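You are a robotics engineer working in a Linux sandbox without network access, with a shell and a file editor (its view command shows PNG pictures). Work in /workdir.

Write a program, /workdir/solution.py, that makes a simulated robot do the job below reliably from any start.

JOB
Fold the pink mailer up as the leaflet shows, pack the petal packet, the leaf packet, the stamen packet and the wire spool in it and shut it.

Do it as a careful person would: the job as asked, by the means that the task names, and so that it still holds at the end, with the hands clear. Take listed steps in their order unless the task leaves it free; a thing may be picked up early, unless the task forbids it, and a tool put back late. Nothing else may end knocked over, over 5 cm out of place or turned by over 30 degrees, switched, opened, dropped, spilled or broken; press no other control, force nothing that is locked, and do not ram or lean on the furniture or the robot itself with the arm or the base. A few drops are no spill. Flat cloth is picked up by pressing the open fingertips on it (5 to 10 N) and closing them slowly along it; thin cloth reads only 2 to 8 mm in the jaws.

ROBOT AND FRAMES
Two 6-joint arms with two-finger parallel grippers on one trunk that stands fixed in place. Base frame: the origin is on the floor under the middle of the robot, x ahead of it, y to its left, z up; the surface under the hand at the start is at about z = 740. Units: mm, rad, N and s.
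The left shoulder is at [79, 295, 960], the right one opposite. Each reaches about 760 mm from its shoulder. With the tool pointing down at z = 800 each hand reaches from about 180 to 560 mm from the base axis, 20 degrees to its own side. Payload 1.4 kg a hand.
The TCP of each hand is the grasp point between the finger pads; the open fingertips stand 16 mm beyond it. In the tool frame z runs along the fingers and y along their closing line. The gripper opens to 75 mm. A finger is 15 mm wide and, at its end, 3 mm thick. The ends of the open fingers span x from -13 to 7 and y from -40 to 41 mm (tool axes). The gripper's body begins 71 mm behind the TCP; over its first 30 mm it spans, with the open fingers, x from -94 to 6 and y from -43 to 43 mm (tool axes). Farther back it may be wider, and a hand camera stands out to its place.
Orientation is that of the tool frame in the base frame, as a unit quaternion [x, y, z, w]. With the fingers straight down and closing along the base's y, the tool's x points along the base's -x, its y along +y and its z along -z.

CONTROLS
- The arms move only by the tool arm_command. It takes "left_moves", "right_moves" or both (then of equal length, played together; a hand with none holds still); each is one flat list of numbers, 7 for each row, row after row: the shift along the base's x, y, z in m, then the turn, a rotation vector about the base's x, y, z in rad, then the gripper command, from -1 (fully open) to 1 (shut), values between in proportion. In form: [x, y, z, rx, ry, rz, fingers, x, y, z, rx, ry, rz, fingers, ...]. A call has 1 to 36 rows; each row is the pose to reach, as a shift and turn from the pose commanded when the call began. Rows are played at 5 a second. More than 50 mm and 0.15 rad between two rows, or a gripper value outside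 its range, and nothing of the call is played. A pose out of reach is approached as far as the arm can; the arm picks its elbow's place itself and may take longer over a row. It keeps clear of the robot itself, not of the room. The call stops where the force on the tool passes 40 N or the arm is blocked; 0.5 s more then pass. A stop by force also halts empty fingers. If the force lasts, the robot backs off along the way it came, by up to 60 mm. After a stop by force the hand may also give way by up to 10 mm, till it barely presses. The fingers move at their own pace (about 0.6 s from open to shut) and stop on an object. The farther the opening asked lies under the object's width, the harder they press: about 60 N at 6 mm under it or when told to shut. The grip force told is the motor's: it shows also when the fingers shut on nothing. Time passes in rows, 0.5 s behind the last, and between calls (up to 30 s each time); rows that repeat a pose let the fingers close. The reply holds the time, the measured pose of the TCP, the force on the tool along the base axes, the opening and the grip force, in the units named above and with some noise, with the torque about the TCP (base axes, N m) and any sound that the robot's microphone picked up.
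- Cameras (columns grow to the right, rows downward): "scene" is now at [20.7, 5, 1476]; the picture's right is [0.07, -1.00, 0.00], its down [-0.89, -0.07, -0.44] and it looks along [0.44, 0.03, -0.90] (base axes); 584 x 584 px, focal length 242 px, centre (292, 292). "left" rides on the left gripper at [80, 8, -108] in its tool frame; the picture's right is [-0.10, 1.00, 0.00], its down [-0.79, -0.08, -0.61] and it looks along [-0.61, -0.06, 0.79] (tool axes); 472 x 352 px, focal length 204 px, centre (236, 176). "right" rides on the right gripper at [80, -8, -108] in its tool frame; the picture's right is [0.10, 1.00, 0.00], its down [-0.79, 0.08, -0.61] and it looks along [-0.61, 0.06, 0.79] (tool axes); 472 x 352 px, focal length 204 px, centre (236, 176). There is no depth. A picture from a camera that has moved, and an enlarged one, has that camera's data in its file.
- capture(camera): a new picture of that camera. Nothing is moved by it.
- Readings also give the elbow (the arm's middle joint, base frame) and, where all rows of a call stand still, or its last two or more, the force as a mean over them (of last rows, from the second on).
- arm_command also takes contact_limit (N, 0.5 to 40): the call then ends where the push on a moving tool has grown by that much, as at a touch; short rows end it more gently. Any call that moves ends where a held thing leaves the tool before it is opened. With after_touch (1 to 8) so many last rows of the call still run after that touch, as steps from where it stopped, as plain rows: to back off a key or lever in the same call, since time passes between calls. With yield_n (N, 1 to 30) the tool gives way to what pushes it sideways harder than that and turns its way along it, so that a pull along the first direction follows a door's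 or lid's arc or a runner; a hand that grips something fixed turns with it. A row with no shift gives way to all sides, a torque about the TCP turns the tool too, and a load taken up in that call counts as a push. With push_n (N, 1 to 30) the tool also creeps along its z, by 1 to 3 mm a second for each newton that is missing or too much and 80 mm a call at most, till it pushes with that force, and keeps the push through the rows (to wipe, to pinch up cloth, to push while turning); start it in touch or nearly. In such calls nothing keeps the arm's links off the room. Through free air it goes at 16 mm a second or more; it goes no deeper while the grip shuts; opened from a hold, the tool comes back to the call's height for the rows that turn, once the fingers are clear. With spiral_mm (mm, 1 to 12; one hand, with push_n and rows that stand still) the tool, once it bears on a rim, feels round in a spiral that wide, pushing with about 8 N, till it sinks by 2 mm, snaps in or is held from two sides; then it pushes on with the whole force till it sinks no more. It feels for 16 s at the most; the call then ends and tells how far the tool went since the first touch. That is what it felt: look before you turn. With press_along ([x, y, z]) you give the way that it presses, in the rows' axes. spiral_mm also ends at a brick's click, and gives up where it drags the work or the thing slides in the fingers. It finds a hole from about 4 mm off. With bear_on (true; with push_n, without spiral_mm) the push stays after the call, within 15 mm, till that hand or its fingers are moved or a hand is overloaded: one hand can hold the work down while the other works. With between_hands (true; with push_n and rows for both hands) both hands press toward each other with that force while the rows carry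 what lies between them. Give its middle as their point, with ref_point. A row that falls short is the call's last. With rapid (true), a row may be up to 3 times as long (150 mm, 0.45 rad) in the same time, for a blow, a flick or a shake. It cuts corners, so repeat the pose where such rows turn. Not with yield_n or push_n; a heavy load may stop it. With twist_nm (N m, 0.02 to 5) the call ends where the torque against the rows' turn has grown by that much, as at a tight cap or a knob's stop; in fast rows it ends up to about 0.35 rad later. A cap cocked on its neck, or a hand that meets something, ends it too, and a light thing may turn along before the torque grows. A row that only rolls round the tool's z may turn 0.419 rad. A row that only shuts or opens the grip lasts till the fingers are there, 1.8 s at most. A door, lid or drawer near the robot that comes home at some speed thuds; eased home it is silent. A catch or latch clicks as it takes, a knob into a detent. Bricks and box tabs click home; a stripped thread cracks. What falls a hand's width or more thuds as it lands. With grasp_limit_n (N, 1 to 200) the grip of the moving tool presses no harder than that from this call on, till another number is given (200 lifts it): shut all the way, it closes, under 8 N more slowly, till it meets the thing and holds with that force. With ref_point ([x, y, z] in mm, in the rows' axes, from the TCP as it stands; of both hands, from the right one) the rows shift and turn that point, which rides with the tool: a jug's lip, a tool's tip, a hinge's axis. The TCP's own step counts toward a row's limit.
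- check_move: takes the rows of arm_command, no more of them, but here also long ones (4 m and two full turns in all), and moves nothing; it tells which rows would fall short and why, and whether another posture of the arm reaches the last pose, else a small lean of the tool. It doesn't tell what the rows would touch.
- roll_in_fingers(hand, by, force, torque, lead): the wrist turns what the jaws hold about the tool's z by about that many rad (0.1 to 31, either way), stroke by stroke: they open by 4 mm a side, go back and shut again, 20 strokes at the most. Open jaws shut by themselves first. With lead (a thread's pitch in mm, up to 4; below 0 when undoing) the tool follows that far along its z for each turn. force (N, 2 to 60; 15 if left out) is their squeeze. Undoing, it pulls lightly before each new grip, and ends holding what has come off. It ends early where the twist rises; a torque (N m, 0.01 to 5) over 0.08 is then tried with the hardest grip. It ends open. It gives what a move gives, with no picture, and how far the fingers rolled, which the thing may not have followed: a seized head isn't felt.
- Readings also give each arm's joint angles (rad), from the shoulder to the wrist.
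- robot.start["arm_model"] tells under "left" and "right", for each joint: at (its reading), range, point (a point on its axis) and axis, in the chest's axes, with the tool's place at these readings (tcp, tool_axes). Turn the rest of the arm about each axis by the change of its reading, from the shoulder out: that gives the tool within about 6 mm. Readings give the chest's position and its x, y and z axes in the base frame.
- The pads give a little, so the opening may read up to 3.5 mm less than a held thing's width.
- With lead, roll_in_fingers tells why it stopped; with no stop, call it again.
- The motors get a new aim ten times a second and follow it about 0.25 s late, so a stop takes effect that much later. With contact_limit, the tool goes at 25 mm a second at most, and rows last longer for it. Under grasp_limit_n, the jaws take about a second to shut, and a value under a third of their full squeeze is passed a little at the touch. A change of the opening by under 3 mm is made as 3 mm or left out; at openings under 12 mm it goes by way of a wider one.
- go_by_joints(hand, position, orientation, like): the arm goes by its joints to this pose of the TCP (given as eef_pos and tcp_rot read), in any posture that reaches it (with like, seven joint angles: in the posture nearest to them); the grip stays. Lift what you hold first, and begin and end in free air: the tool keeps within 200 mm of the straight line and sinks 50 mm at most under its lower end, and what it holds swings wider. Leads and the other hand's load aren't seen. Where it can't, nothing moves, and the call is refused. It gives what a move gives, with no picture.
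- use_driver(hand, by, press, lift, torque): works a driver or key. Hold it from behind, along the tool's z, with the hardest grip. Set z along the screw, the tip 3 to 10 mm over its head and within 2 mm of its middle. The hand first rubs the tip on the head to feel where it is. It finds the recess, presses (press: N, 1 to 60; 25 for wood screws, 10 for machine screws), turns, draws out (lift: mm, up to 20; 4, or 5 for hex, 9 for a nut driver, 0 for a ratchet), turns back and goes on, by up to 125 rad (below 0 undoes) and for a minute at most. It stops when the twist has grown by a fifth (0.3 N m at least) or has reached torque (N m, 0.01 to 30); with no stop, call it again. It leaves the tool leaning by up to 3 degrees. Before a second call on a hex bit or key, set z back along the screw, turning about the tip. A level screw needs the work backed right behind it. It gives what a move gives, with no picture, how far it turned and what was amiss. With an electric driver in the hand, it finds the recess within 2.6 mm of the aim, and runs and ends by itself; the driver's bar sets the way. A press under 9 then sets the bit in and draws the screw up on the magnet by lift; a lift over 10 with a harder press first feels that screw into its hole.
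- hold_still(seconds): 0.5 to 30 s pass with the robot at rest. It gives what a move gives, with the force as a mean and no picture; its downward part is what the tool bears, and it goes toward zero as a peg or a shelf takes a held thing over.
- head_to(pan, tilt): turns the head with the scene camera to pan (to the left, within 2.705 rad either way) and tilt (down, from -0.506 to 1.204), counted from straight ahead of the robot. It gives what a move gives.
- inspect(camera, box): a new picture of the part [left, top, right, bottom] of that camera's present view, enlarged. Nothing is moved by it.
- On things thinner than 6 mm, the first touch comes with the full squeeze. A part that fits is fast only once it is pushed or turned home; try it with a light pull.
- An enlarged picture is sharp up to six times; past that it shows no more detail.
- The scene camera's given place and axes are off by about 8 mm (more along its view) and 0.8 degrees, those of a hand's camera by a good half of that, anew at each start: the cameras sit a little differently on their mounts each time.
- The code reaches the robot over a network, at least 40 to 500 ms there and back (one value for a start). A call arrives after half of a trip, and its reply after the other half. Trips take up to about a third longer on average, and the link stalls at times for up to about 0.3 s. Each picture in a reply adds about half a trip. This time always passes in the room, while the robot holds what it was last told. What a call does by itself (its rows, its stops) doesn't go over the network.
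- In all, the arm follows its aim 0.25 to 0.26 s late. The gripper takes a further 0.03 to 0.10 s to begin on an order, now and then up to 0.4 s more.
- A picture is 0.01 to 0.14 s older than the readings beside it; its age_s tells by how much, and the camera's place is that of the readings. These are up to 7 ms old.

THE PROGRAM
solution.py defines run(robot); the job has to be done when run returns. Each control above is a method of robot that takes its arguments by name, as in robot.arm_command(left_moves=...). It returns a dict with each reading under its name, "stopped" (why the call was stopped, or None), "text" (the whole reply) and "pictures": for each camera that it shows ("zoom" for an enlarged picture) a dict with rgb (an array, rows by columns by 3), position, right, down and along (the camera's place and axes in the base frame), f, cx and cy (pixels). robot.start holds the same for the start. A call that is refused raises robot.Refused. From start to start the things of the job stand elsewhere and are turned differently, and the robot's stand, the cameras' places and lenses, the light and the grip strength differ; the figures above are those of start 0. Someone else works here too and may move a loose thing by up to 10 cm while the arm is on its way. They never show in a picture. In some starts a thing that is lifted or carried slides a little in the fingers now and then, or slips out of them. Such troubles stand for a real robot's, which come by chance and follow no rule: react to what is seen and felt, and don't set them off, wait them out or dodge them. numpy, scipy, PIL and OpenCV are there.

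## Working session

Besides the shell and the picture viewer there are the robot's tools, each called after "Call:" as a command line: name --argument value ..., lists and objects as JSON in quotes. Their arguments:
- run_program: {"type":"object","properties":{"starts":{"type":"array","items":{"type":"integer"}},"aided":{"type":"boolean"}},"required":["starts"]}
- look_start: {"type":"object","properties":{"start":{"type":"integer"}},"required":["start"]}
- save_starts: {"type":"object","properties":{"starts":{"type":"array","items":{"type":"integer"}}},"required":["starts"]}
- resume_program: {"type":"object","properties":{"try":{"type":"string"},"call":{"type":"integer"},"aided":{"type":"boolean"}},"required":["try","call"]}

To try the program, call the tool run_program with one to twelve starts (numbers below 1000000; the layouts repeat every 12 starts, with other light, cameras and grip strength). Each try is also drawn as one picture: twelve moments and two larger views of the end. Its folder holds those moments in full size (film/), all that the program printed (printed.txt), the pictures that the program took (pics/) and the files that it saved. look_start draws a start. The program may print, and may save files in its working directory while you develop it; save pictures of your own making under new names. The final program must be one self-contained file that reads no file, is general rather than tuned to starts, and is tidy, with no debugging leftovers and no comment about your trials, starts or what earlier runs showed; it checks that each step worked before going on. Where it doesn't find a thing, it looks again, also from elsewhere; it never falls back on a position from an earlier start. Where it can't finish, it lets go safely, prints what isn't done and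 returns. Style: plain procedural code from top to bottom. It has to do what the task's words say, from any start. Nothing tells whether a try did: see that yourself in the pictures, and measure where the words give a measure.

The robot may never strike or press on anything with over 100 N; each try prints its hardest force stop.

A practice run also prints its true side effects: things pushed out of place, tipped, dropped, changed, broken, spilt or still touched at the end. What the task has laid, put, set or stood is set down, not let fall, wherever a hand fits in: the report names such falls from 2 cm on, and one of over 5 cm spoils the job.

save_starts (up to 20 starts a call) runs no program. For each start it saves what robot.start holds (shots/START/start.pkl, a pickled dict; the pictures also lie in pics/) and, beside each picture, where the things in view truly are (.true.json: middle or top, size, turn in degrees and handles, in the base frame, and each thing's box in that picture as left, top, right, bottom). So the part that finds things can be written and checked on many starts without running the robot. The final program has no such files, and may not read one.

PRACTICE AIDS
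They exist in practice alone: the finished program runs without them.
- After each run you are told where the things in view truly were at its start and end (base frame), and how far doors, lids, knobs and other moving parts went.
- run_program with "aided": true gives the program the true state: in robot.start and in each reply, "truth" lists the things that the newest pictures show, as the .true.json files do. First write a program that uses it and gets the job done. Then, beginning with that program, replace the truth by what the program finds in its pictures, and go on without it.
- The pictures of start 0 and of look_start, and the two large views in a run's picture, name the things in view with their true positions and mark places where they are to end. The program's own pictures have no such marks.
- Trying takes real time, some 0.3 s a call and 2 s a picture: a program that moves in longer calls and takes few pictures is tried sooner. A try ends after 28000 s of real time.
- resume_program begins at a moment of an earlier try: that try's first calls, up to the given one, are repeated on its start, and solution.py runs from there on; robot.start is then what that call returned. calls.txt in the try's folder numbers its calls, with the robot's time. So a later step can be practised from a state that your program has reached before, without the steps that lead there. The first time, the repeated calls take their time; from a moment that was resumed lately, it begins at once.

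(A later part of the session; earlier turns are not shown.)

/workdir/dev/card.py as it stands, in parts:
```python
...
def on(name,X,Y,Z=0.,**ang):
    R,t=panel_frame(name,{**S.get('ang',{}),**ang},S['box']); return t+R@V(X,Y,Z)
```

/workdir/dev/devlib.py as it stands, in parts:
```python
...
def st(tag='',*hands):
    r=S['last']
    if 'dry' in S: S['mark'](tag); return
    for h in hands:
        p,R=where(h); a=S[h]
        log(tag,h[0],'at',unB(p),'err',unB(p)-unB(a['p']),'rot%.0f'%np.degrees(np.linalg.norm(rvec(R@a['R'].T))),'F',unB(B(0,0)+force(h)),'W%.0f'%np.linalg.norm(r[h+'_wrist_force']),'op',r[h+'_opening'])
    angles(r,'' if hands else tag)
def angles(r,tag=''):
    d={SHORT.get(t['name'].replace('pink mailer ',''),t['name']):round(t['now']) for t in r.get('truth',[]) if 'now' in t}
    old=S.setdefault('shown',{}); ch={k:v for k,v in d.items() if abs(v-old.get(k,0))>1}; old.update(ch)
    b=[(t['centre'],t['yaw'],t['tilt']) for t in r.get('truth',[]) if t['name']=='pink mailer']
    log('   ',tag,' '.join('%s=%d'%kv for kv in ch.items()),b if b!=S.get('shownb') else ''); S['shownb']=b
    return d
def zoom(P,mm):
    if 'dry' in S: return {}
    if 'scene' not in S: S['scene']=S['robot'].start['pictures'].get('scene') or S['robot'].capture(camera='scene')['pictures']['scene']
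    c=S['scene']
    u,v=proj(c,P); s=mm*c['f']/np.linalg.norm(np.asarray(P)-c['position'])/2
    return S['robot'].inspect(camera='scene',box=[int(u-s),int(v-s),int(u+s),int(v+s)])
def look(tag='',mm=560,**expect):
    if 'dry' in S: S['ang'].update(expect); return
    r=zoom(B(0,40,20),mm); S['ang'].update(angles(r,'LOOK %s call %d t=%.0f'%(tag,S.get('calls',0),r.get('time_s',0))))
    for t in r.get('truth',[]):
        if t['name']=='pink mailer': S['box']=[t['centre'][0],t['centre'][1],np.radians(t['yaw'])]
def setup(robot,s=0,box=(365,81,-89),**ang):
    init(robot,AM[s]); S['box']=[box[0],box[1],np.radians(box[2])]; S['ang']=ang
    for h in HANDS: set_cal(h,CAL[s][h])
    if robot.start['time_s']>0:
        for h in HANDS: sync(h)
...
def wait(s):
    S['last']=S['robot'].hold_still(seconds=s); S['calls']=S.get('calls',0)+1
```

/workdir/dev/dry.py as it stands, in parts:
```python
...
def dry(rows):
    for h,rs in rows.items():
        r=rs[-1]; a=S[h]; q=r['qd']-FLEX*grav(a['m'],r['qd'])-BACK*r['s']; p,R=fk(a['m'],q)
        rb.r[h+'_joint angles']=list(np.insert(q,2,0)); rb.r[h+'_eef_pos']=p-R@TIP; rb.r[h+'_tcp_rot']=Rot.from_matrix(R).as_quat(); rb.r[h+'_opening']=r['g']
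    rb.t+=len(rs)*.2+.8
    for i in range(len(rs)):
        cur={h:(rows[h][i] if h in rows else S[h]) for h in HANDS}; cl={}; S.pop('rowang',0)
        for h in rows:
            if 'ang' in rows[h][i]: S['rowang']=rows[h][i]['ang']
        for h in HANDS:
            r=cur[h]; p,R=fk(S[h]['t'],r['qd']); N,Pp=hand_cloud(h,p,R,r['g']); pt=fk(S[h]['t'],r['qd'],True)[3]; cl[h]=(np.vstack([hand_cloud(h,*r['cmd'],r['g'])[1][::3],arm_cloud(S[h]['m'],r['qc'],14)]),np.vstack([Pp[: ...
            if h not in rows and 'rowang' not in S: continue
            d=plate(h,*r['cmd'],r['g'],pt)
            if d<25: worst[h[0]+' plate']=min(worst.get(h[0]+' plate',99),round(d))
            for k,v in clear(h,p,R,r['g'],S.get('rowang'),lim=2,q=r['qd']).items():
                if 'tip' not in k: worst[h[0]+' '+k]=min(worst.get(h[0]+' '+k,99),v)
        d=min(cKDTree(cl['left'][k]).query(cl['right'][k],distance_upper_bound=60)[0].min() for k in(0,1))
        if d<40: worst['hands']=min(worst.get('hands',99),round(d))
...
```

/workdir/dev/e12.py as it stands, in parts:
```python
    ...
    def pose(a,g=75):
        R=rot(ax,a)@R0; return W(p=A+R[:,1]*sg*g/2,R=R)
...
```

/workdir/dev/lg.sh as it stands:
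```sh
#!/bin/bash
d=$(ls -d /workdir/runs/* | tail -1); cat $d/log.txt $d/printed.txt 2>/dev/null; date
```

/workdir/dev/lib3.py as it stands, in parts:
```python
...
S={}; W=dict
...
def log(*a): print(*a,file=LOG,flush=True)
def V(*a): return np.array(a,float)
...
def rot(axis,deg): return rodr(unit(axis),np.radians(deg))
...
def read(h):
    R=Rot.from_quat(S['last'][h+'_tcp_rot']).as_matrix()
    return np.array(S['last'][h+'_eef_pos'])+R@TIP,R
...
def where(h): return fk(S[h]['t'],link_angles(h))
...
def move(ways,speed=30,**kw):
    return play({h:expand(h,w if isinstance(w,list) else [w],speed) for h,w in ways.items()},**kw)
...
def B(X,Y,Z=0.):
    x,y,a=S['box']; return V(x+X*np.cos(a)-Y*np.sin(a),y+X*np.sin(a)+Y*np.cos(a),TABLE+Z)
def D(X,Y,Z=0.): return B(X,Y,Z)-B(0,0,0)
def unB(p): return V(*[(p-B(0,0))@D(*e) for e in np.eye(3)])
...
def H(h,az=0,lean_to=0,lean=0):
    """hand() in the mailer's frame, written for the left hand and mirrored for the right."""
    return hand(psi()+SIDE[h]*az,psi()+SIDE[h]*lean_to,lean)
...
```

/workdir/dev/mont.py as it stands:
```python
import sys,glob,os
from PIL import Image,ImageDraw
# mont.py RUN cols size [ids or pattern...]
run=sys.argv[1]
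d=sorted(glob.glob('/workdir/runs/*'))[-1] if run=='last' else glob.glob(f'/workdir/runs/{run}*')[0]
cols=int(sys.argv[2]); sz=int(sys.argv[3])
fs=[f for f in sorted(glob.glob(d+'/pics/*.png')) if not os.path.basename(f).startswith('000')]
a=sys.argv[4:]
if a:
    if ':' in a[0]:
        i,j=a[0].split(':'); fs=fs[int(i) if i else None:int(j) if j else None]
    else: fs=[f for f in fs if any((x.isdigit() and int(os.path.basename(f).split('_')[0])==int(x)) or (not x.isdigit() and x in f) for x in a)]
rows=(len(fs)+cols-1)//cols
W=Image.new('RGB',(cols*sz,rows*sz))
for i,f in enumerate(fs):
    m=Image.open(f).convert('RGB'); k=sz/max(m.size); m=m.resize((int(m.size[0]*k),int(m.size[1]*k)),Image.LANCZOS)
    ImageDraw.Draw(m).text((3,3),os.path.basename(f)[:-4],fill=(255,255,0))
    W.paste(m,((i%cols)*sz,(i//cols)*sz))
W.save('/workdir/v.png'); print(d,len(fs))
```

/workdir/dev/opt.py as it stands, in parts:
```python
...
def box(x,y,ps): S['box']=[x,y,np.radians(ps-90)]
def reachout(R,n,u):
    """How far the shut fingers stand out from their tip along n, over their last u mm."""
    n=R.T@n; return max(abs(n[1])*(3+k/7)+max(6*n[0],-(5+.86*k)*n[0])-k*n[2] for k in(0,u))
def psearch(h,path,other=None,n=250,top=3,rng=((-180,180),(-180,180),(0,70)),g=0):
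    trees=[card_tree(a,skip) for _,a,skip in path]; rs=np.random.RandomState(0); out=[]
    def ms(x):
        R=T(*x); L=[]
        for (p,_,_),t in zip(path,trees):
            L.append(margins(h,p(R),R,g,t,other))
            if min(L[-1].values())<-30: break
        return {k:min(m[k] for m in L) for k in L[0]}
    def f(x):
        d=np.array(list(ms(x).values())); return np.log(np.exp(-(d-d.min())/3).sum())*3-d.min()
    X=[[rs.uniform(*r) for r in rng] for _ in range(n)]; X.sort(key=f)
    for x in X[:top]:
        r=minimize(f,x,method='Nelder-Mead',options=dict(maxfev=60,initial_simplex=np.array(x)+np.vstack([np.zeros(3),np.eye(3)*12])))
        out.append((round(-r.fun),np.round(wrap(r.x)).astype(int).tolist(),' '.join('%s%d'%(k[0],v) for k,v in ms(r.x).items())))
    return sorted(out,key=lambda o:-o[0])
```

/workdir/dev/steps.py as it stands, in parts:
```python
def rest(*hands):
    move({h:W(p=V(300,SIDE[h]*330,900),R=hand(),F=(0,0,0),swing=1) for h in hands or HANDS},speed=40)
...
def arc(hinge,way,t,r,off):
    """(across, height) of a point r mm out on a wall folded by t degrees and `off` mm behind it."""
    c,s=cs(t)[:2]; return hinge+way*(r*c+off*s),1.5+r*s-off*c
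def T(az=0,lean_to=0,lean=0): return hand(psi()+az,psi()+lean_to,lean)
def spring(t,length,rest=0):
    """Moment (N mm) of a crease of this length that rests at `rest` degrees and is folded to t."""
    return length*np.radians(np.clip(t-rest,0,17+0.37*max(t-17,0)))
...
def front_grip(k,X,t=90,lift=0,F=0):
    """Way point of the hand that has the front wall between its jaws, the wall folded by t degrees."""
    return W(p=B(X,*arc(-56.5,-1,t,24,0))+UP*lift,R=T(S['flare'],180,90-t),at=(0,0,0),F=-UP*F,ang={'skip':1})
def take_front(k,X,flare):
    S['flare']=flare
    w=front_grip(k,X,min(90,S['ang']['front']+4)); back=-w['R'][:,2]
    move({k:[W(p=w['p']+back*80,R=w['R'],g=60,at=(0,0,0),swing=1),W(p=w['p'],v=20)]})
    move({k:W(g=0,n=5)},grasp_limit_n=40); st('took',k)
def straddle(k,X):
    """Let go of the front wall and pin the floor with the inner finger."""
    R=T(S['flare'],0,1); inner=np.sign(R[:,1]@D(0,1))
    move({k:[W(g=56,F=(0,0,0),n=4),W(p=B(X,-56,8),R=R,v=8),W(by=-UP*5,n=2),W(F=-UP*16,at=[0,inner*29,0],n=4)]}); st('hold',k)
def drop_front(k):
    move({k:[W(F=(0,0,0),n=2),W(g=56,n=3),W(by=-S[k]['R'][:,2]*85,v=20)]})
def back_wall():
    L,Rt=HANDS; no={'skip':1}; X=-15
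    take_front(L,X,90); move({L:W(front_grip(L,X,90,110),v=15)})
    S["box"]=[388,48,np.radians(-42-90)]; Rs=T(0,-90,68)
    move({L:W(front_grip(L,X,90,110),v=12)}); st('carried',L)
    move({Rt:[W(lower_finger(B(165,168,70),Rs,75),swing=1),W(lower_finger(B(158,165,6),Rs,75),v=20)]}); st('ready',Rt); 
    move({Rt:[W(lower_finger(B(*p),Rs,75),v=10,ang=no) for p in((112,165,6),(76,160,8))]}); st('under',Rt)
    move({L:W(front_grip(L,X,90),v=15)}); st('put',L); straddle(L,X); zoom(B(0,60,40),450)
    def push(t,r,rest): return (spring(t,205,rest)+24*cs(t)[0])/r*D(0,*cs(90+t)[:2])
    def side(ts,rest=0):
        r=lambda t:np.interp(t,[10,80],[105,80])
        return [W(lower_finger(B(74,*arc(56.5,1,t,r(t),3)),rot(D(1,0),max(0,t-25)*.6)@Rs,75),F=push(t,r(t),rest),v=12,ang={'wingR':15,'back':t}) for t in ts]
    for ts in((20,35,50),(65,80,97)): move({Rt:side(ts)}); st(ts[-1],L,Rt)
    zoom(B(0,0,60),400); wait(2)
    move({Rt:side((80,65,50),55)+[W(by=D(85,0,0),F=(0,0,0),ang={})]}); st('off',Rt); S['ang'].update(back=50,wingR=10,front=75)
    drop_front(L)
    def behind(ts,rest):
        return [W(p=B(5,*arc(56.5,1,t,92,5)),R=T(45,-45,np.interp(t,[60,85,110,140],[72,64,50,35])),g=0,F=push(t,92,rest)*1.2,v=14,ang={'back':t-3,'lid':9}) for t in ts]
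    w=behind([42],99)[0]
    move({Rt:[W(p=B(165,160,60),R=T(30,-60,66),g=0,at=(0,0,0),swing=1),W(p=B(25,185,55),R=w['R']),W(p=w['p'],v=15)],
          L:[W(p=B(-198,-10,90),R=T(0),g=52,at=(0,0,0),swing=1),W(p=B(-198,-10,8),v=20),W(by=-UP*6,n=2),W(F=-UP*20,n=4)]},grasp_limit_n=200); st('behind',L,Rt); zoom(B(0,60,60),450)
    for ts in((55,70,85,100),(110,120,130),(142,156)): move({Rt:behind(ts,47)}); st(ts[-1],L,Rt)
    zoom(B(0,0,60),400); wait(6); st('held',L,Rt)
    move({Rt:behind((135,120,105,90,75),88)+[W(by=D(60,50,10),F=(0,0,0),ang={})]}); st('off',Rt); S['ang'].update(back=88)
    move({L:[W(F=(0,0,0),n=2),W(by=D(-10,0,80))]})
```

```bash
cd /workdir/dev; python3 - <<'E'
s=open('steps.py').read()
s=s.replace("R=T(S['flare'],180,90-t)","R=rot(D(1,0),90-t)@T(*S['grip'])").replace("def take_front(k,X,flare):\n    S['flare']=flare","def take_front(k,X,*grip):\n    S['grip']=grip").replace("R=T(S['flare'],0,1)","R=T(S['grip'][0],0,1)")
s=s.replace("(142,156))","(138,146))")
s+='''def reachout(R,n,u):
    """How far the shut fingers stand out from their tip along n, over their last u mm."""
    n=R.T@n; return max(abs(n[1])*(3+k/7)+max(6*n[0],-(5+.86*k)*n[0])-k*n[2] for k in(0,u))
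def carry(k,X,x,y,lid):
    move({k:W(front_grip(k,X,88,5),n=2)}); S['box']=[x,y,np.radians(lid-90)]
    move({k:[W(front_grip(k,X,88,5),v=14),W(front_grip(k,X,88),n=2),W(F=-UP*8,n=2)]}); S['ang']['front']=88; st('carried',k)
def ear(h,wall):
    s=-SIDE[h]; name=wall+'ear'+h[0].upper(); Y=-86 if wall=='front' else 86
    def way(ts,rest=0,clear=0):
        out=[]
        for t in ts:
            R=H(h,75,90,40) if wall=='front' else H(h,*[np.interp(t,[20,135],e) for e in((15,5),(100,172),(50,45))])
            p=on(name,s*133,Y,0,**{name:t}); n=on(name,s*133,Y,-1,**{name:t})-p
            out.append(W(p=p+n*(1.5+clear+reachout(R,-n,22)),R=R,g=0,at=(0,0,0),F=-n*spring(t,57,rest)/38,v=12,ang={name:t}))
        return out
    w=way([-8],99,8)[0]
    move({h:[W(w,by=D(s*55,0,50),swing=1,v=30,ang={}),W(w,v=20,ang={})]},grasp_limit_n=200); st('ready',h)
    for ts in((10,30,50,70,90),(110,130,142,152)): move({h:way(ts)}); st(ts[-1],h,OTHER[h])
    zoom(B(0,0,40),380); wait(4); st('held',h)
    move({h:way((130,110,90,70),92)+[W(by=D(s*50,-10,30),F=(0,0,0),ang={name:92})]}); S['ang'][name]=92; st('off',h)
def ears(h):
    k=OTHER[h]; X=-SIDE[k]*50
    take_front(k,X,-90*SIDE[k],90*SIDE[k],35); carry(k,X,400,0,0)
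    ear(h,'front'); ear(h,'back'); drop_front(k)
'''
open('steps.py','w').write(s)
E
cat > e16.py <<'E'
def run(robot):
    setup(robot,box=(390,55,-131),front=78,back=85,lid=7,wingR=6)
    if 'dry' in S: rest(); st('rest')
    ears('right'); rest(); look('earsR')
    ears('left'); rest(); look('earsL')
E
./mk.sh lib3.py cal_const.py card.py devlib.py steps.py e16.py; python3 dry.py | sed "s/'//g"
```

```text
rest t=3 n=1 {}
UNREACHABLE left [400.9 172.6 830.2] 1 10 [  2.1   5.3  17.5  10.4  10.6 -20. ]
UNREACHABLE left [395.1 162.5 813.9] 1 8 [  2.3   5.5  17.9   9.7  10.5 -20. ]
UNREACHABLE left [389.3 152.3 797.7] 0 7 [  2.6   5.7  18.3   9.1  10.3 -20. ]
UNREACHABLE left [383.4 142.1 781.5] 0 5 [  2.8   6.   18.6   8.4  10.2 -20. ]
UNREACHABLE left [380.  136.1 771.8] 0 4 [  3.    6.2  18.7   8.1  10.1 -20. ]
took t=11 n=3 {l front/fing: -24}
carried t=15 n=5 {l front/fing: -24}
ready t=20 n=6 {l front/fing: -25}
90 t=24 n=7 {l front/fing: -25}
152 t=27 n=8 {l front/fing: -25}
held t=31 n=8 {}
off t=34 n=9 {l front/fing: -25}
ready t=38 n=10 {l front/fing: -25}
90 t=43 n=11 {l front/fing: -25, r backearR/fing: 0, r wingR/body: 1}
152 t=47 n=12 {l front/fing: -25, hands: 38}
held t=51 n=12 {}
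off t=55 n=13 {l front/fing: -25, r wingR/body: 1}
took t=70 n=17 {l front/fing: -25, r front/fing: -25}
carried t=73 n=19 {r front/fing: -25}
ready t=78 n=20 {r front/fing: -25}
90 t=82 n=21 {r front/fing: -25}
152 t=84 n=22 {r front/fing: -25}
held t=88 n=22 {}
off t=91 n=23 {r front/fing: -25}
ready t=95 n=24 {r front/fing: -25}
90 t=101 n=25 {l backearL/fing: 0, r front/fing: -25}
152 t=104 n=26 {r front/fing: -25, hands: 36}
held t=108 n=26 {}
off t=113 n=27 {r front/fing: -25}
end t=120 n=29 {r front/fing: -25}
```

```bash
cd /workdir/dev; cat > e16.py <<'E'
def run(robot):
    setup(robot,box=(390,55,-131),front=78,back=85,lid=7,wingR=6)
    if 'dry' in S: rest(); st('rest')
    ears('left'); rest(); look('earsL')
    ears('right'); rest(); look('earsR')
E
sed -i "s/if 'tip' not in k: worst/if 'tip' not in k and not(k=='front\/fing' and r['g']<1 and r['F'][2]<-7): worst/" dry.py
./mk.sh lib3.py cal_const.py card.py devlib.py steps.py e16.py; python3 dry.py | sed "s/'//g" | grep -v '{}'
```

```text
took t=9 n=3 {r front/fing: -25}
carried t=14 n=5 {r front/fing: -24}
90 t=42 n=11 {l backearL/fing: 0}
152 t=45 n=12 {hands: 38}
took t=69 n=17 {r front/fing: -25, l front/fing: -25}
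carried t=72 n=19 {l front/fing: -25}
90 t=100 n=25 {r backearR/fing: 0, r wingR/body: 1}
152 t=103 n=26 {hands: 38}
off t=112 n=27 {r wingR/body: 1}
end t=119 n=29 {l front/fing: -25}
```

Call:
resume_program --try "025_start0" --call 101 --aided true

```text
start 0: the program ran to its end; ended at 369 s after 41 calls; force stops 0; side effects: none; picture: runs/026_start0/film.png
truly, at the start (base frame, mm): pink mailer middle [365.0, 81.0, 741.0], turned -89.0 degrees; petal packet middle [385.0, 404.0, 749.0], turned -99.0 degrees; pink mailer inside top [369.0, 81.0, 743.0], turned -89.0 degrees; leaf packet middle [489.0, 312.0, 748.0], turned 140.0 degrees; stamen packet middle [276.0, -341.0, 748.0], turned 123.0 degrees; wire spool middle [445.0, -329.0, 748.0], turned -89.0 degrees; pink mailer left outer wall middle [362.0, 211.0, 741.0], turned to -0.0 degrees (shut 90.0, open 0.0); pink mailer left wall top middle [361.0, 246.0, 741.0], turned to 0.0 degrees (shut 90.0, open 0.0); pink mailer left front ear middle [276.0, 199.0, 741.0], turned to -0.0 degrees (shut 90.0, open 0.0); pink mailer left inner wall middle [361.0, 280.0, 741.0], turned to 0.0 degrees (shut 90.0, open 0.0); pink mailer left back ear middle [449.0, 203.0, 741.0], turned to 0.0 degrees (shut 90.0, open 0.0); pink mailer right front ear middle [282.0, -41.0, 741.0], turned to -0.0 degrees (shut 90.0, open 0.0); pink mailer front wall middle [278.0, 79.0, 741.0], turned to 0.0 degrees (shut 90.0, open 0.0); pink mailer right wall top middle [369.0, -84.0, 741.0], turned to 0.0 degrees (shut 90.0, open 0.0); pink mailer right outer wall middle [368.0, -49.0, 741.0], turned to -0.0 degrees (shut 90.0, open 0.0); pink mailer right inner wall middle [370.0, -118.0, 741.0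], turned to 0.0 degrees (shut 90.0, open 0.0)
truly, at the end (base frame, mm): pink mailer middle [403.0, 3.0, 741.0], turned -88.0 degrees; petal packet middle [385.0, 404.0, 749.0], turned -99.0 degrees; pink mailer inside top [407.0, 3.0, 743.0], turned -88.0 degrees; leaf packet middle [489.0, 312.0, 748.0], turned 140.0 degrees; stamen packet middle [276.0, -341.0, 748.0], turned 123.0 degrees; wire spool middle [445.0, -329.0, 748.0], turned -89.0 degrees; pink mailer left inner wall middle [397.0, 202.0, 742.0], turned to -0.0 degrees (shut 90.0, open 0.0); pink mailer right inner wall middle [409.0, -196.0, 742.0], turned to -0.0 degrees (shut 90.0, open 0.0); pink mailer left wall top middle [398.0, 168.0, 742.0], turned to 0.0 degrees (shut 90.0, open 0.0); pink mailer right wall top middle [408.0, -162.0, 742.0], turned to 0.0 degrees (shut 90.0, open 0.0); pink mailer left outer wall middle [399.0, 133.0, 742.0], turned to 0.0 degrees (shut 90.0, open 0.0); pink mailer left front ear middle [364.0, 94.0, 775.0], turned to 96.4 degrees (shut 90.0, open 0.0); pink mailer right front ear middle [369.0, -90.0, 775.0], turned to 97.4 degrees (shut 90.0, open 0.0); pink mailer right outer wall middle [407.0, -127.0, 742.0], turned to 0.1 degrees (shut 90.0, open 0.0); pink mailer left lid wing middle [505.0, 116.0, 849.0], turned to 0.1 degrees (shut 90.0, open 0.0); pink mailer left back ear middle [472.0, 125.0, 767.0], turned to -5.5 degrees (shut 90.0, open 0.0)
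truly, parts that move: pink mailer left outer wall turns from 90 (shut) to 0 (open) degrees: -0 at the start, -0.1 to 0.8 on the way, 0 at the end; pink mailer left wall top turns from 90 (shut) to 0 (open) degrees: 0 at the start, 0 to 0.2 on the way, 0 at the end; pink mailer left front ear turns from 90 (shut) to 0 (open) degrees: -0 at the start, -1.2 to 164.9 on the way, 96.4 at the end; pink mailer left inner wall turns from 90 (shut) to 0 (open) degrees: 0 at the start, -0.1 to 0 on the way, -0 at the end; pink mailer left back ear turns from 90 (shut) to 0 (open) degrees: 0 at the start, -18.8 to 0.2 on the way, -5.5 at the end; pink mailer right front ear turns from 90 (shut) to 0 (open) degrees: -0 at the start, -1.2 to 166.1 on the way, 97.4 at the end; pink mailer front wall turns from 90 (shut) to 0 (open) degrees: 0 at the start, 0 to 97 on the way, 80.4 at the end; pink mailer right wall top turns from 90 (shut) to 0 (open) degrees: 0 at the start, 0 to 0 on the way, 0 at the end
```

```bash
cd /workdir; dev/lg.sh | grep -v '^ *$' | cut -c1-150; python3 dev/mont.py last 3 400 zoom
```

```text
took r at [ 46.3 -60.5  28.3] err [-3.7 -0.6  3. ] rot1 F [-0.6  0.  -1.1] W4 op 2.2
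     front=82 back=83 backearR=-6 wingR=6 lid=6 [([390.0, 56.0, 742.0], -131.0, 0)]
carried r at [ 48.9 -51.5  27.6] err [-1.1  5.8  2.1] rot1 F [-0.1 -0.5 -8.9] W13 op 2.2
     front=87 back=81 [([408.0, -3.0, 741.0], -91.0, 0)]
ready l at [-128.7  -91.9   28.6] err [ 0.3 -3.4 -1.3] rot1 F [-0.7 -0.3  0.3] W2 op 0.0
90 l at [-100.8  -20.2   32.2] err [ 0.5 -0.9 -0.2] rot0 F [ 0.8 -0.1  0.3] W4 op 0.0
90 r at [ 48.9 -51.4  27.6] err [-1.1  5.9  2.1] rot1 F [-0.1 -0.5 -8.8] W14 op 2.2
     frontearL=85 backearL=-6 
152 l at [-66.4 -37.7  29.3] err [-2.  -4.4 -2.5] rot1 F [ 2.3 -1.1 -1.1] W5 op 0.0
152 r at [ 48.7 -51.6  27.7] err [-1.3  5.8  2.2] rot1 F [-0.  -0.4 -8.9] W15 op 2.2
     frontearL=165 [([407.0, -3.0, 742.0], -90.0, 0)]
held l at [-66.3 -37.7  29. ] err [-1.9 -4.4 -2.8] rot1 F [ 1.8 -1.4 -0.7] W6 op 0.0
      [([407.0, -2.0, 742.0], -90.0, 0)]
off l at [-164.7  -31.7   61.8] err [-0.5  2.3 -0.3] rot0 F [-0.   0.   0.3] W2 op 0.0
     frontearL=96 [([407.0, -2.0, 741.0], -90.0, 0)]
ready l at [-140.4   94.8   36.4] err [-10.9   7.9   7.9] rot2 F [ 4.6  0.1 -3.2] W8 op 0.0
     backearL=-15 back=69 [([408.0, -3.0, 742.0], -91.0, 0)]
90 l at [-95.7  17.2  35.4] err [ 4.9 -3.8  1.2] rot2 F [ 1.1  1.2 -1.9] W4 op 0.0
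90 r at [ 48.6 -52.1  27.4] err [-1.4  5.3  2. ] rot1 F [ 0.1 -0.5 -8.9] W14 op 2.4
     backearL=-6 [([408.0, -3.0, 741.0], -91.0, 0)]
152 l at [-52.3  47.2  44.4] err [11.3 10.8 11.6] rot4 F [-0.7 -0.3  0.1] W5 op 0.0
152 r at [ 48.6 -52.1  27.4] err [-1.4  5.3  2. ] rot1 F [ 0.1 -0.5 -8.9] W14 op 2.4
held l at [-54.3  46.7  43.1] err [ 9.4 10.4 10.3] rot3 F [ 0.   0.6 -1.1] W4 op 0.0
off l at [-164.8   15.9   63.8] err [-0.1  0.2  0. ] rot0 F [-0.4 -0.6  0.5] W4 op 0.0
    LOOK earsL call 16 t=0  
took l at [-48.4 -52.2  26.6] err [1.6 4.3 1.1] rot1 F [ 0.2 -0.2 -0.2] W4 op 2.2
     front=89 [([414.0, -3.0, 742.0], -91.0, 0)]
carried l at [-50.8 -57.1  25.2] err [-0.8  0.3 -0.3] rot0 F [ 0.1  0.1 -8.4] W15 op 2.2
      [([401.0, 2.0, 741.0], -90.0, 0)]
ready r at [131.  -92.   28.5] err [ 2.  -3.6 -1.4] rot1 F [-1.8  0.3 -1.1] W1 op 0.0
90 r at [ 99.9 -20.2  33.8] err [-1.5 -0.8  1.5] rot1 F [-0.8 -0.  -0.2] W4 op 0.0
90 l at [-50.5 -56.7  25.3] err [-0.5  0.7 -0.2] rot0 F [ 0.1  0.  -8.4] W15 op 2.2
     frontearR=87 
152 r at [ 65.3 -42.7  30. ] err [ 0.9 -9.4 -1.8] rot2 F [-1.  -0.8 -0.1] W4 op 0.0
152 l at [-50.5 -56.7  25.3] err [-0.5  0.7 -0.2] rot0 F [ 0.1  0.  -8.4] W15 op 2.2
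     frontearR=166 [([401.0, 2.0, 742.0], -90.0, 0)]
held r at [ 64.9 -42.6  30.1] err [ 0.5 -9.3 -1.7] rot2 F [-0.7 -0.9  0.1] W3 op 0.0
off r at [164.5 -31.8  62.3] err [0.3 2.2 0.2] rot0 F [-0.2  0.2 -0.2] W3 op 0.0
     frontearR=97 
ready r at [139.3  93.2  35.4] err [9.8 6.4 7. ] rot2 F [-4.3  0.3 -3. ] W5 op 0.0
     backearR=-8 back=58 [([403.0, 3.0, 742.0], -88.0, 0)]
90 r at [95.4 18.3 35.7] err [-5.2 -2.7  1.5] rot2 F [-1.6  1.9 -2.4] W4 op 0.0
90 l at [-50.6 -56.7  25. ] err [-0.6  0.7 -0.4] rot1 F [-0.  -0.1 -8.3] W15 op 2.2
     back=63 
152 r at [52.3 47.9 45.5] err [-11.3  11.5  12.6] rot4 F [ 0.7 -0.4  0.4] W5 op 0.0
152 l at [-50.6 -56.7  25. ] err [-0.6  0.7 -0.4] rot1 F [-0.  -0.1 -8.3] W14 op 2.2
held r at [53.6 47.8 44.5] err [-10.1  11.4  11.6] rot4 F [ 0.3 -0.1  0.1] W3 op 0.0
off r at [164.8  17.1  63.5] err [ 0.2  1.3 -0.3] rot1 F [ 1.  -1.1  1.7] W3 op 0.0
    LOOK earsR call 32 t=0  [([403.0, 3.0, 741.0], -88.0, 0)]
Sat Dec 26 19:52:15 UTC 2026
/workdir/runs/026_start0 7
```

View /workdir/v.png

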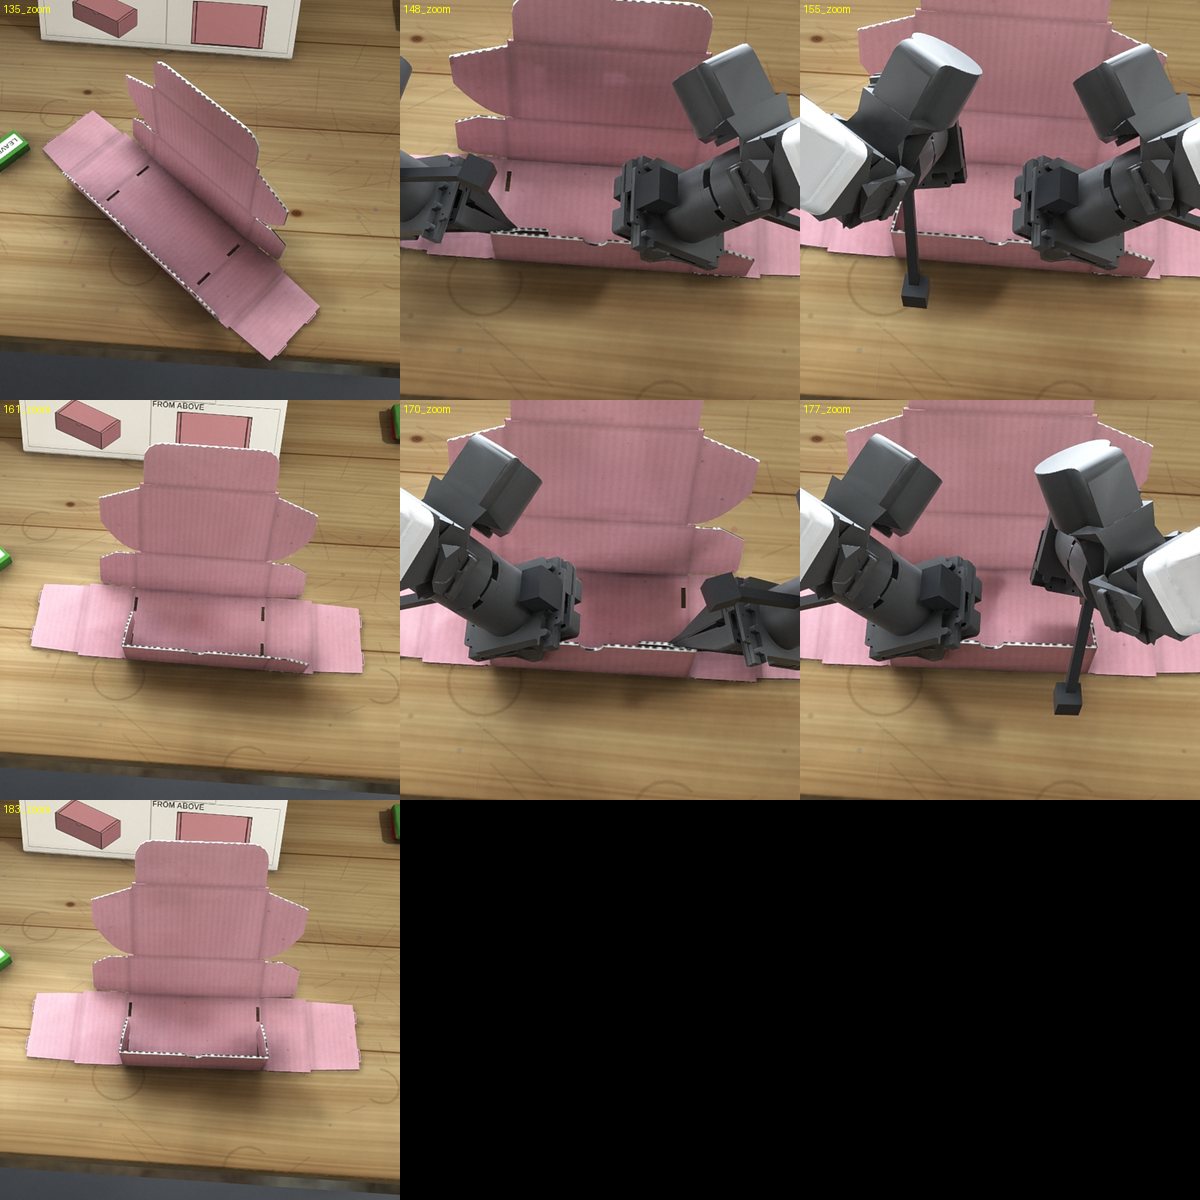

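```bash
cd /workdir/dev
python3 - <<'E'
s=open('steps.py').read()
s=s.replace("move({k:W(g=0,n=5)},grasp_limit_n=40); st('took',k)","move({k:W(g=0,n=5)},grasp_limit_n=40); st('took',k); S['gripX']=unB(where(k)[0])[0]")
s=s.replace("def straddle(k,X):",'''def box_from_grip(k,t):
    p,R=where(k); y=R[:,1]*np.sign(R[:,1]@D(0,1)); S['box'][2]=np.arctan2(y[1],y[0])-np.pi/2
    S['box'][:2]=(p-D(S['gripX'],arc(-56.5,-1,t,24,0)[0]))[:2]; log('    box from grip',V(*S['box'][:2],np.degrees(S['box'][2])))
def straddle(k,X):''')
s=s.replace("S['ang']['front']=88; st('carried',k)","S['ang']['front']=88; st('carried',k); box_from_grip(k,88)")
s=s.replace("w=way([-8],99,8)[0]","w=way([-8],99,10 if wall=='front' else 20)[0]").replace("W(w,by=D(s*55,0,50),swing=1,v=30,ang={}),W(w,v=20,ang={})]","W(w,by=D(s*60,0,50),swing=1,v=30,ang={}),W(w,by=D(s*30,0,5),ang={}),W(w,v=20,ang={})]")
s=s.replace("for ts in((10,30,50,70,90),(110,130,142,152))","for ts in((0,25,50),(70,90),(110,128,138,145))")
open('steps.py','w').write(s)
s=open('devlib.py').read()
s=s.replace("if abs(v-old.get(k,0))>1}","if abs(v-old.get(k,0))>1 or k in S.get('watch',())}")
open('devlib.py','w').write(s)
E
cat > e16.py <<'E'
def run(robot):
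    setup(robot,box=(390,55,-131),front=78,back=82,lid=6,wingR=6,backearL=-6,backearR=-6); S['watch']=['back']
    if 'dry' in S: rest(); st('rest')
    for i in range(3): wait(5); st('wait')
    ears('left'); rest(); look('earsL',front=80)
    ears('right'); rest(); look('earsR')
E
./mk.sh lib3.py cal_const.py card.py devlib.py steps.py e16.py; python3 dry.py | sed "s/'//g" | grep -v '{}'
```

```text
took t=24 n=3 {r front/fing: -25}
carried t=29 n=5 {r front/fing: -24}
    box from grip [399.9   0.1 -90. ]
50 t=58 n=12 {l backearL/fing: 1}
took t=87 n=19 {r front/fing: -25, l front/fing: -25}
carried t=90 n=21 {l front/fing: -25}
    box from grip [399.8  -0.  -90. ]
50 t=119 n=28 {r backearR/fing: 1}
end t=141 n=33 {l front/fing: -25}
```

Call:
resume_program --try "025_start0" --call 101 --aided true

```text
start 0: the program ran to its end; ended at 394 s after 48 calls; force stops 0; side effects: none; picture: runs/027_start0/film.png
truly, at the start (base frame, mm): pink mailer middle [365.0, 81.0, 741.0], turned -89.0 degrees; petal packet middle [385.0, 404.0, 749.0], turned -99.0 degrees; pink mailer inside top [369.0, 81.0, 743.0], turned -89.0 degrees; leaf packet middle [489.0, 312.0, 748.0], turned 140.0 degrees; stamen packet middle [276.0, -341.0, 748.0], turned 123.0 degrees; wire spool middle [445.0, -329.0, 748.0], turned -89.0 degrees; pink mailer left outer wall middle [362.0, 211.0, 741.0], turned to -0.0 degrees (shut 90.0, open 0.0); pink mailer left wall top middle [361.0, 246.0, 741.0], turned to 0.0 degrees (shut 90.0, open 0.0); pink mailer left front ear middle [276.0, 199.0, 741.0], turned to -0.0 degrees (shut 90.0, open 0.0); pink mailer left inner wall middle [361.0, 280.0, 741.0], turned to 0.0 degrees (shut 90.0, open 0.0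); pink mailer left back ear middle [449.0, 203.0, 741.0], turned to 0.0 degrees (shut 90.0, open 0.0); pink mailer right front ear middle [282.0, -41.0, 741.0], turned to -0.0 degrees (shut 90.0, open 0.0); pink mailer front wall middle [278.0, 79.0, 741.0], turned to 0.0 degrees (shut 90.0, open 0.0); pink mailer right wall top middle [369.0, -84.0, 741.0], turned to 0.0 degrees (shut 90.0, open 0.0); pink mailer right outer wall middle [368.0, -49.0, 741.0], turned to -0.0 degrees (shut 90.0, open 0.0); pink mailer right inner wall middle [370.0, -118.0, 741.0], turned to 0.0 degrees (shut 90.0, open 0.0)
truly, at the end (base frame, mm): pink mailer middle [402.0, 3.0, 741.0], turned -88.0 degrees; petal packet middle [385.0, 404.0, 749.0], turned -99.0 degrees; pink mailer inside top [406.0, 3.0, 743.0], turned -88.0 degrees; leaf packet middle [489.0, 312.0, 748.0], turned 140.0 degrees; stamen packet middle [276.0, -341.0, 748.0], turned 123.0 degrees; wire spool middle [445.0, -329.0, 748.0], turned -89.0 degrees; pink mailer left inner wall middle [397.0, 202.0, 742.0], turned to -0.0 degrees (shut 90.0, open 0.0); pink mailer right inner wall middle [408.0, -196.0, 742.0], turned to -0.0 degrees (shut 90.0, open 0.0); pink mailer left wall top middle [398.0, 168.0, 742.0], turned to 0.0 degrees (shut 90.0, open 0.0); pink mailer right wall top middle [407.0, -162.0, 742.0], turned to 0.0 degrees (shut 90.0, open 0.0); pink mailer left front ear middle [362.0, 104.0, 775.0], turned to 75.3 degrees (shut 90.0, open 0.0); pink mailer left outer wall middle [399.0, 133.0, 742.0], turned to 0.1 degrees (shut 90.0, open 0.0); pink mailer right front ear middle [368.0, -91.0, 775.0], turned to 92.4 degrees (shut 90.0, open 0.0); pink mailer right outer wall middle [406.0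, -127.0, 742.0], turned to 0.3 degrees (shut 90.0, open 0.0); pink mailer left lid wing middle [490.0, 115.0, 855.0], turned to 15.8 degrees (shut 90.0, open 0.0); pink mailer left back ear middle [445.0, 105.0, 779.0], turned to 77.1 degrees (shut 90.0, open 0.0)
truly, parts that move: pink mailer left outer wall turns from 90 (shut) to 0 (open) degrees: -0 at the start, -0 to 0.6 on the way, 0.1 at the end; pink mailer left wall top turns from 90 (shut) to 0 (open) degrees: 0 at the start, 0 to 0 on the way, 0 at the end; pink mailer left front ear turns from 90 (shut) to 0 (open) degrees: -0 at the start, -1.1 to 158.7 on the way, 75.3 at the end; pink mailer left inner wall turns from 90 (shut) to 0 (open) degrees: 0 at the start, 0 to 0 on the way, -0 at the end; pink mailer left back ear turns from 90 (shut) to 0 (open) degrees: 0 at the start, -6.5 to 135 on the way, 77.1 at the end; pink mailer right front ear turns from 90 (shut) to 0 (open) degrees: -0 at the start, -1.1 to 157.9 on the way, 92.4 at the end; pink mailer front wall turns from 90 (shut) to 0 (open) degrees: 0 at the start, 0 to 89.2 on the way, 80.4 at the end; pink mailer right wall top turns from 90 (shut) to 0 (open) degrees: 0 at the start, 0 to 0 on the way, 0 at the end
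```

```bash
cd /workdir; cat > dev/lg.sh <<'E'
#!/bin/bash
d=$(ls -d /workdir/runs/*${1}* | tail -1); cat $d/log.txt $d/printed.txt 2>/dev/null | grep -v '^ *$' | tr -s ' ' | sed 's/\[ /[/g; s/\.0,/,/g; s/\.0\]/]/g' | awk '/^ /{printf "%s",$0;next}{printf "\n%s",$0}'; echo; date
E
dev/lg.sh | grep -v '^[0-9]* [lr] at \[-\?4[6-9]\|^[0-9]* [lr] at \[-\?5[0-2].. -5[0-9].*op 2.[0-9]$'; python3 dev/mont.py last 3 400 zoom
```

```text
 wait wingR=6 front=78 backearR=-6 [([390, 55, 742], -131, 0)] wait  wait 
took r at [46.3 -60.1 27.4] err [-3.7 -0.3 2.1] rot1 F [0.1 -0. -0.1] W4 op 2.2 front=82 back=83 lid=6 [([390, 57, 742], -131, 0)]
carried r at [49.8 -52.2 26.8] err [-0.2 5.2 1.3] rot1 F [-0.2 -0.5 -9.3] W13 op 2.2 front=87 back=81 [([407, -4, 741], -91, 0)] box from grip [405.6 -4.1 -90.5]
ready l at [-128.6 -92.1 28.8] err [0.1 -1.7 -1. ] rot0 F [-0.4 -0.2 0.2] W2 op 0.0 back=81 
50 l at [-122.9 -34.2 32.4] err [1.3 -1.8 0.6] rot0 F [0.1 0.9 0.2] W5 op 0.0
90 l at [-100.9 -19.2 33.6] err [0.4 0.1 1.3] rot0 F [1. -0.3 -0. ] W4 op 0.0
145 l at [-67.3 -38.9 28.6] err [0.4 -9.2 -3.4] rot2 F [0.7 -0.6 -0.1] W5 op 0.0
held l at [-66.7 -38.4 28.9] err [0.9 -8.7 -3. ] rot2 F [0.1 -0.7 0.4] W4 op 0.0 back=81 [([407, -3, 742], -91, 0)]
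off l at [-165.8 -32.8 61.4] err [-1.6 1.2 -0.8] rot0 F [0.8 -0.1 -0.3] W3 op 0.0 frontearL=93 
ready l at [-128.3 99.7 27.4] err [-0.6 -0.7 2.3] rot0 F [0.1 -0.2 -0.1] W3 op 0.0 back=81 
50 l at [-126.7 33.5 31.9] err [-1.2 -3.2 -2.2] rot1 F [1.6 0.2 -0.6] W5 op 0.0
50 r at [45.6 -57.5 27. ] err [-0.9 5. 1.6] rot1 F [-0.2 -0.5 -9.6] W13 op 2.2 backearL=46 back=93 
90 l at [-108.4 22.7 31. ] err [-7.9 -0.1 -5.1] rot3 F [4.5 2.1 -3.4] W6 op 0.0
90 r at [45.6 -57.5 27. ] err [-0.9 5. 1.6] rot1 F [-0.2 -0.5 -9.6] W13 op 2.2 backearL=76 wingL=2 back=92 [([408, -4, 742], -91, 0)]
145 l at [-58. 43.6 42.6] err [8.6 9. 8.3] rot3 F [0.1 0.2 -0.3] W5 op 0.0
held l at [-59.8 43. 41.9] err [6.7 8.5 7.5] rot3 F [0.6 0.9 -1.1] W5 op 0.0 back=70 
off l at [-165.8 18.6 65.7] err [-1.2 1.1 0.4] rot0 F [0.9 0.3 -1.2] W4 op 0.0 frontearL=75 backearL=77 [([412, -10, 742], -94, 0)] LOOK earsL call 21 t=0 [([412, -10, 741], -93, 0)]
took l at [-48.7 -53.1 25.6] err [1.3 3.4 0.1] rot1 F [-0.4 -0.4 1.1] W4 op 2.2 front=89 back=71 [([417, -9, 742], -93, 0)]
carried l at [-51.3 -57.7 24.3] err [-1.3 -0.4 -1.2] rot0 F [-0.2 -0.1 -7.8] W14 op 2.2 back=71 [([400, 2, 742], -90, 0)] box from grip [399.6 2.5 -90. ]
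ready r at [130.4 -93.3 28.3] err [1.7 -2.9 -1.5] rot1 F [-1.5 0.2 -0.9] W3 op 0.0 back=71 
50 r at [124.1 -35.3 31.4] err [-0. -3. -0.5] rot1 F [-1.5 1. -1.1] W4 op 0.0
90 r at [100.5 -20.1 33.1] err [-0.8 -0.8 0.8] rot0 F [-0.9 -0.1 0. ] W4 op 0.0
145 r at [67.2 -36.8 31.1] err [-0.4 -7.1 -0.8] rot2 F [-1.1 -0.5 -0.3] W5 op 0.0
held r at [66.4 -36.3 31.3] err [-1.3 -6.7 -0.7] rot1 F [-0.4 -0.7 0.1] W4 op 0.0 back=71 
off r at [165.9 -34.1 62.4] err [1.7 -0.2 0.2] rot0 F [-1.2 0. -0.8] W2 op 0.0 frontearR=92 
ready r at [128.6 99.6 24.2] err [0.9 -0.9 -0.9] rot0 F [-0.3 -0.1 -0.4] W2 op 0.0
50 r at [126.6 34. 32.5] err [1.1 -2.7 -1.5] rot1 F [-2.2 0.5 -1.4] W5 op 0.0
90 r at [100.4 22.6 35.6] err [-0.2 -0.2 -0.4] rot1 F [-2.8 1.8 -2.6] W4 op 0.0
145 r at [57.7 42.4 43.2] err [-8.8 7.8 8.8] rot3 F [0.4 -0.2 0.5] W5 op 0.0
held r at [59.4 42. 42. ] err [-7.2 7.4 7.6] rot2 F [-0.1 0.2 0. ] W4 op 0.0 back=68 
off r at [164.6 18.3 63.7] err [-0. 0.8 -1.6] rot0 F [1.3 -1.5 1.7] W4 op 0.0 backearR=81  LOOK earsR call 39 t=0 [([402, 3, 741], -88, 0)]
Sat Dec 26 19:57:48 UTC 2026
/workdir/runs/027_start0 7
```

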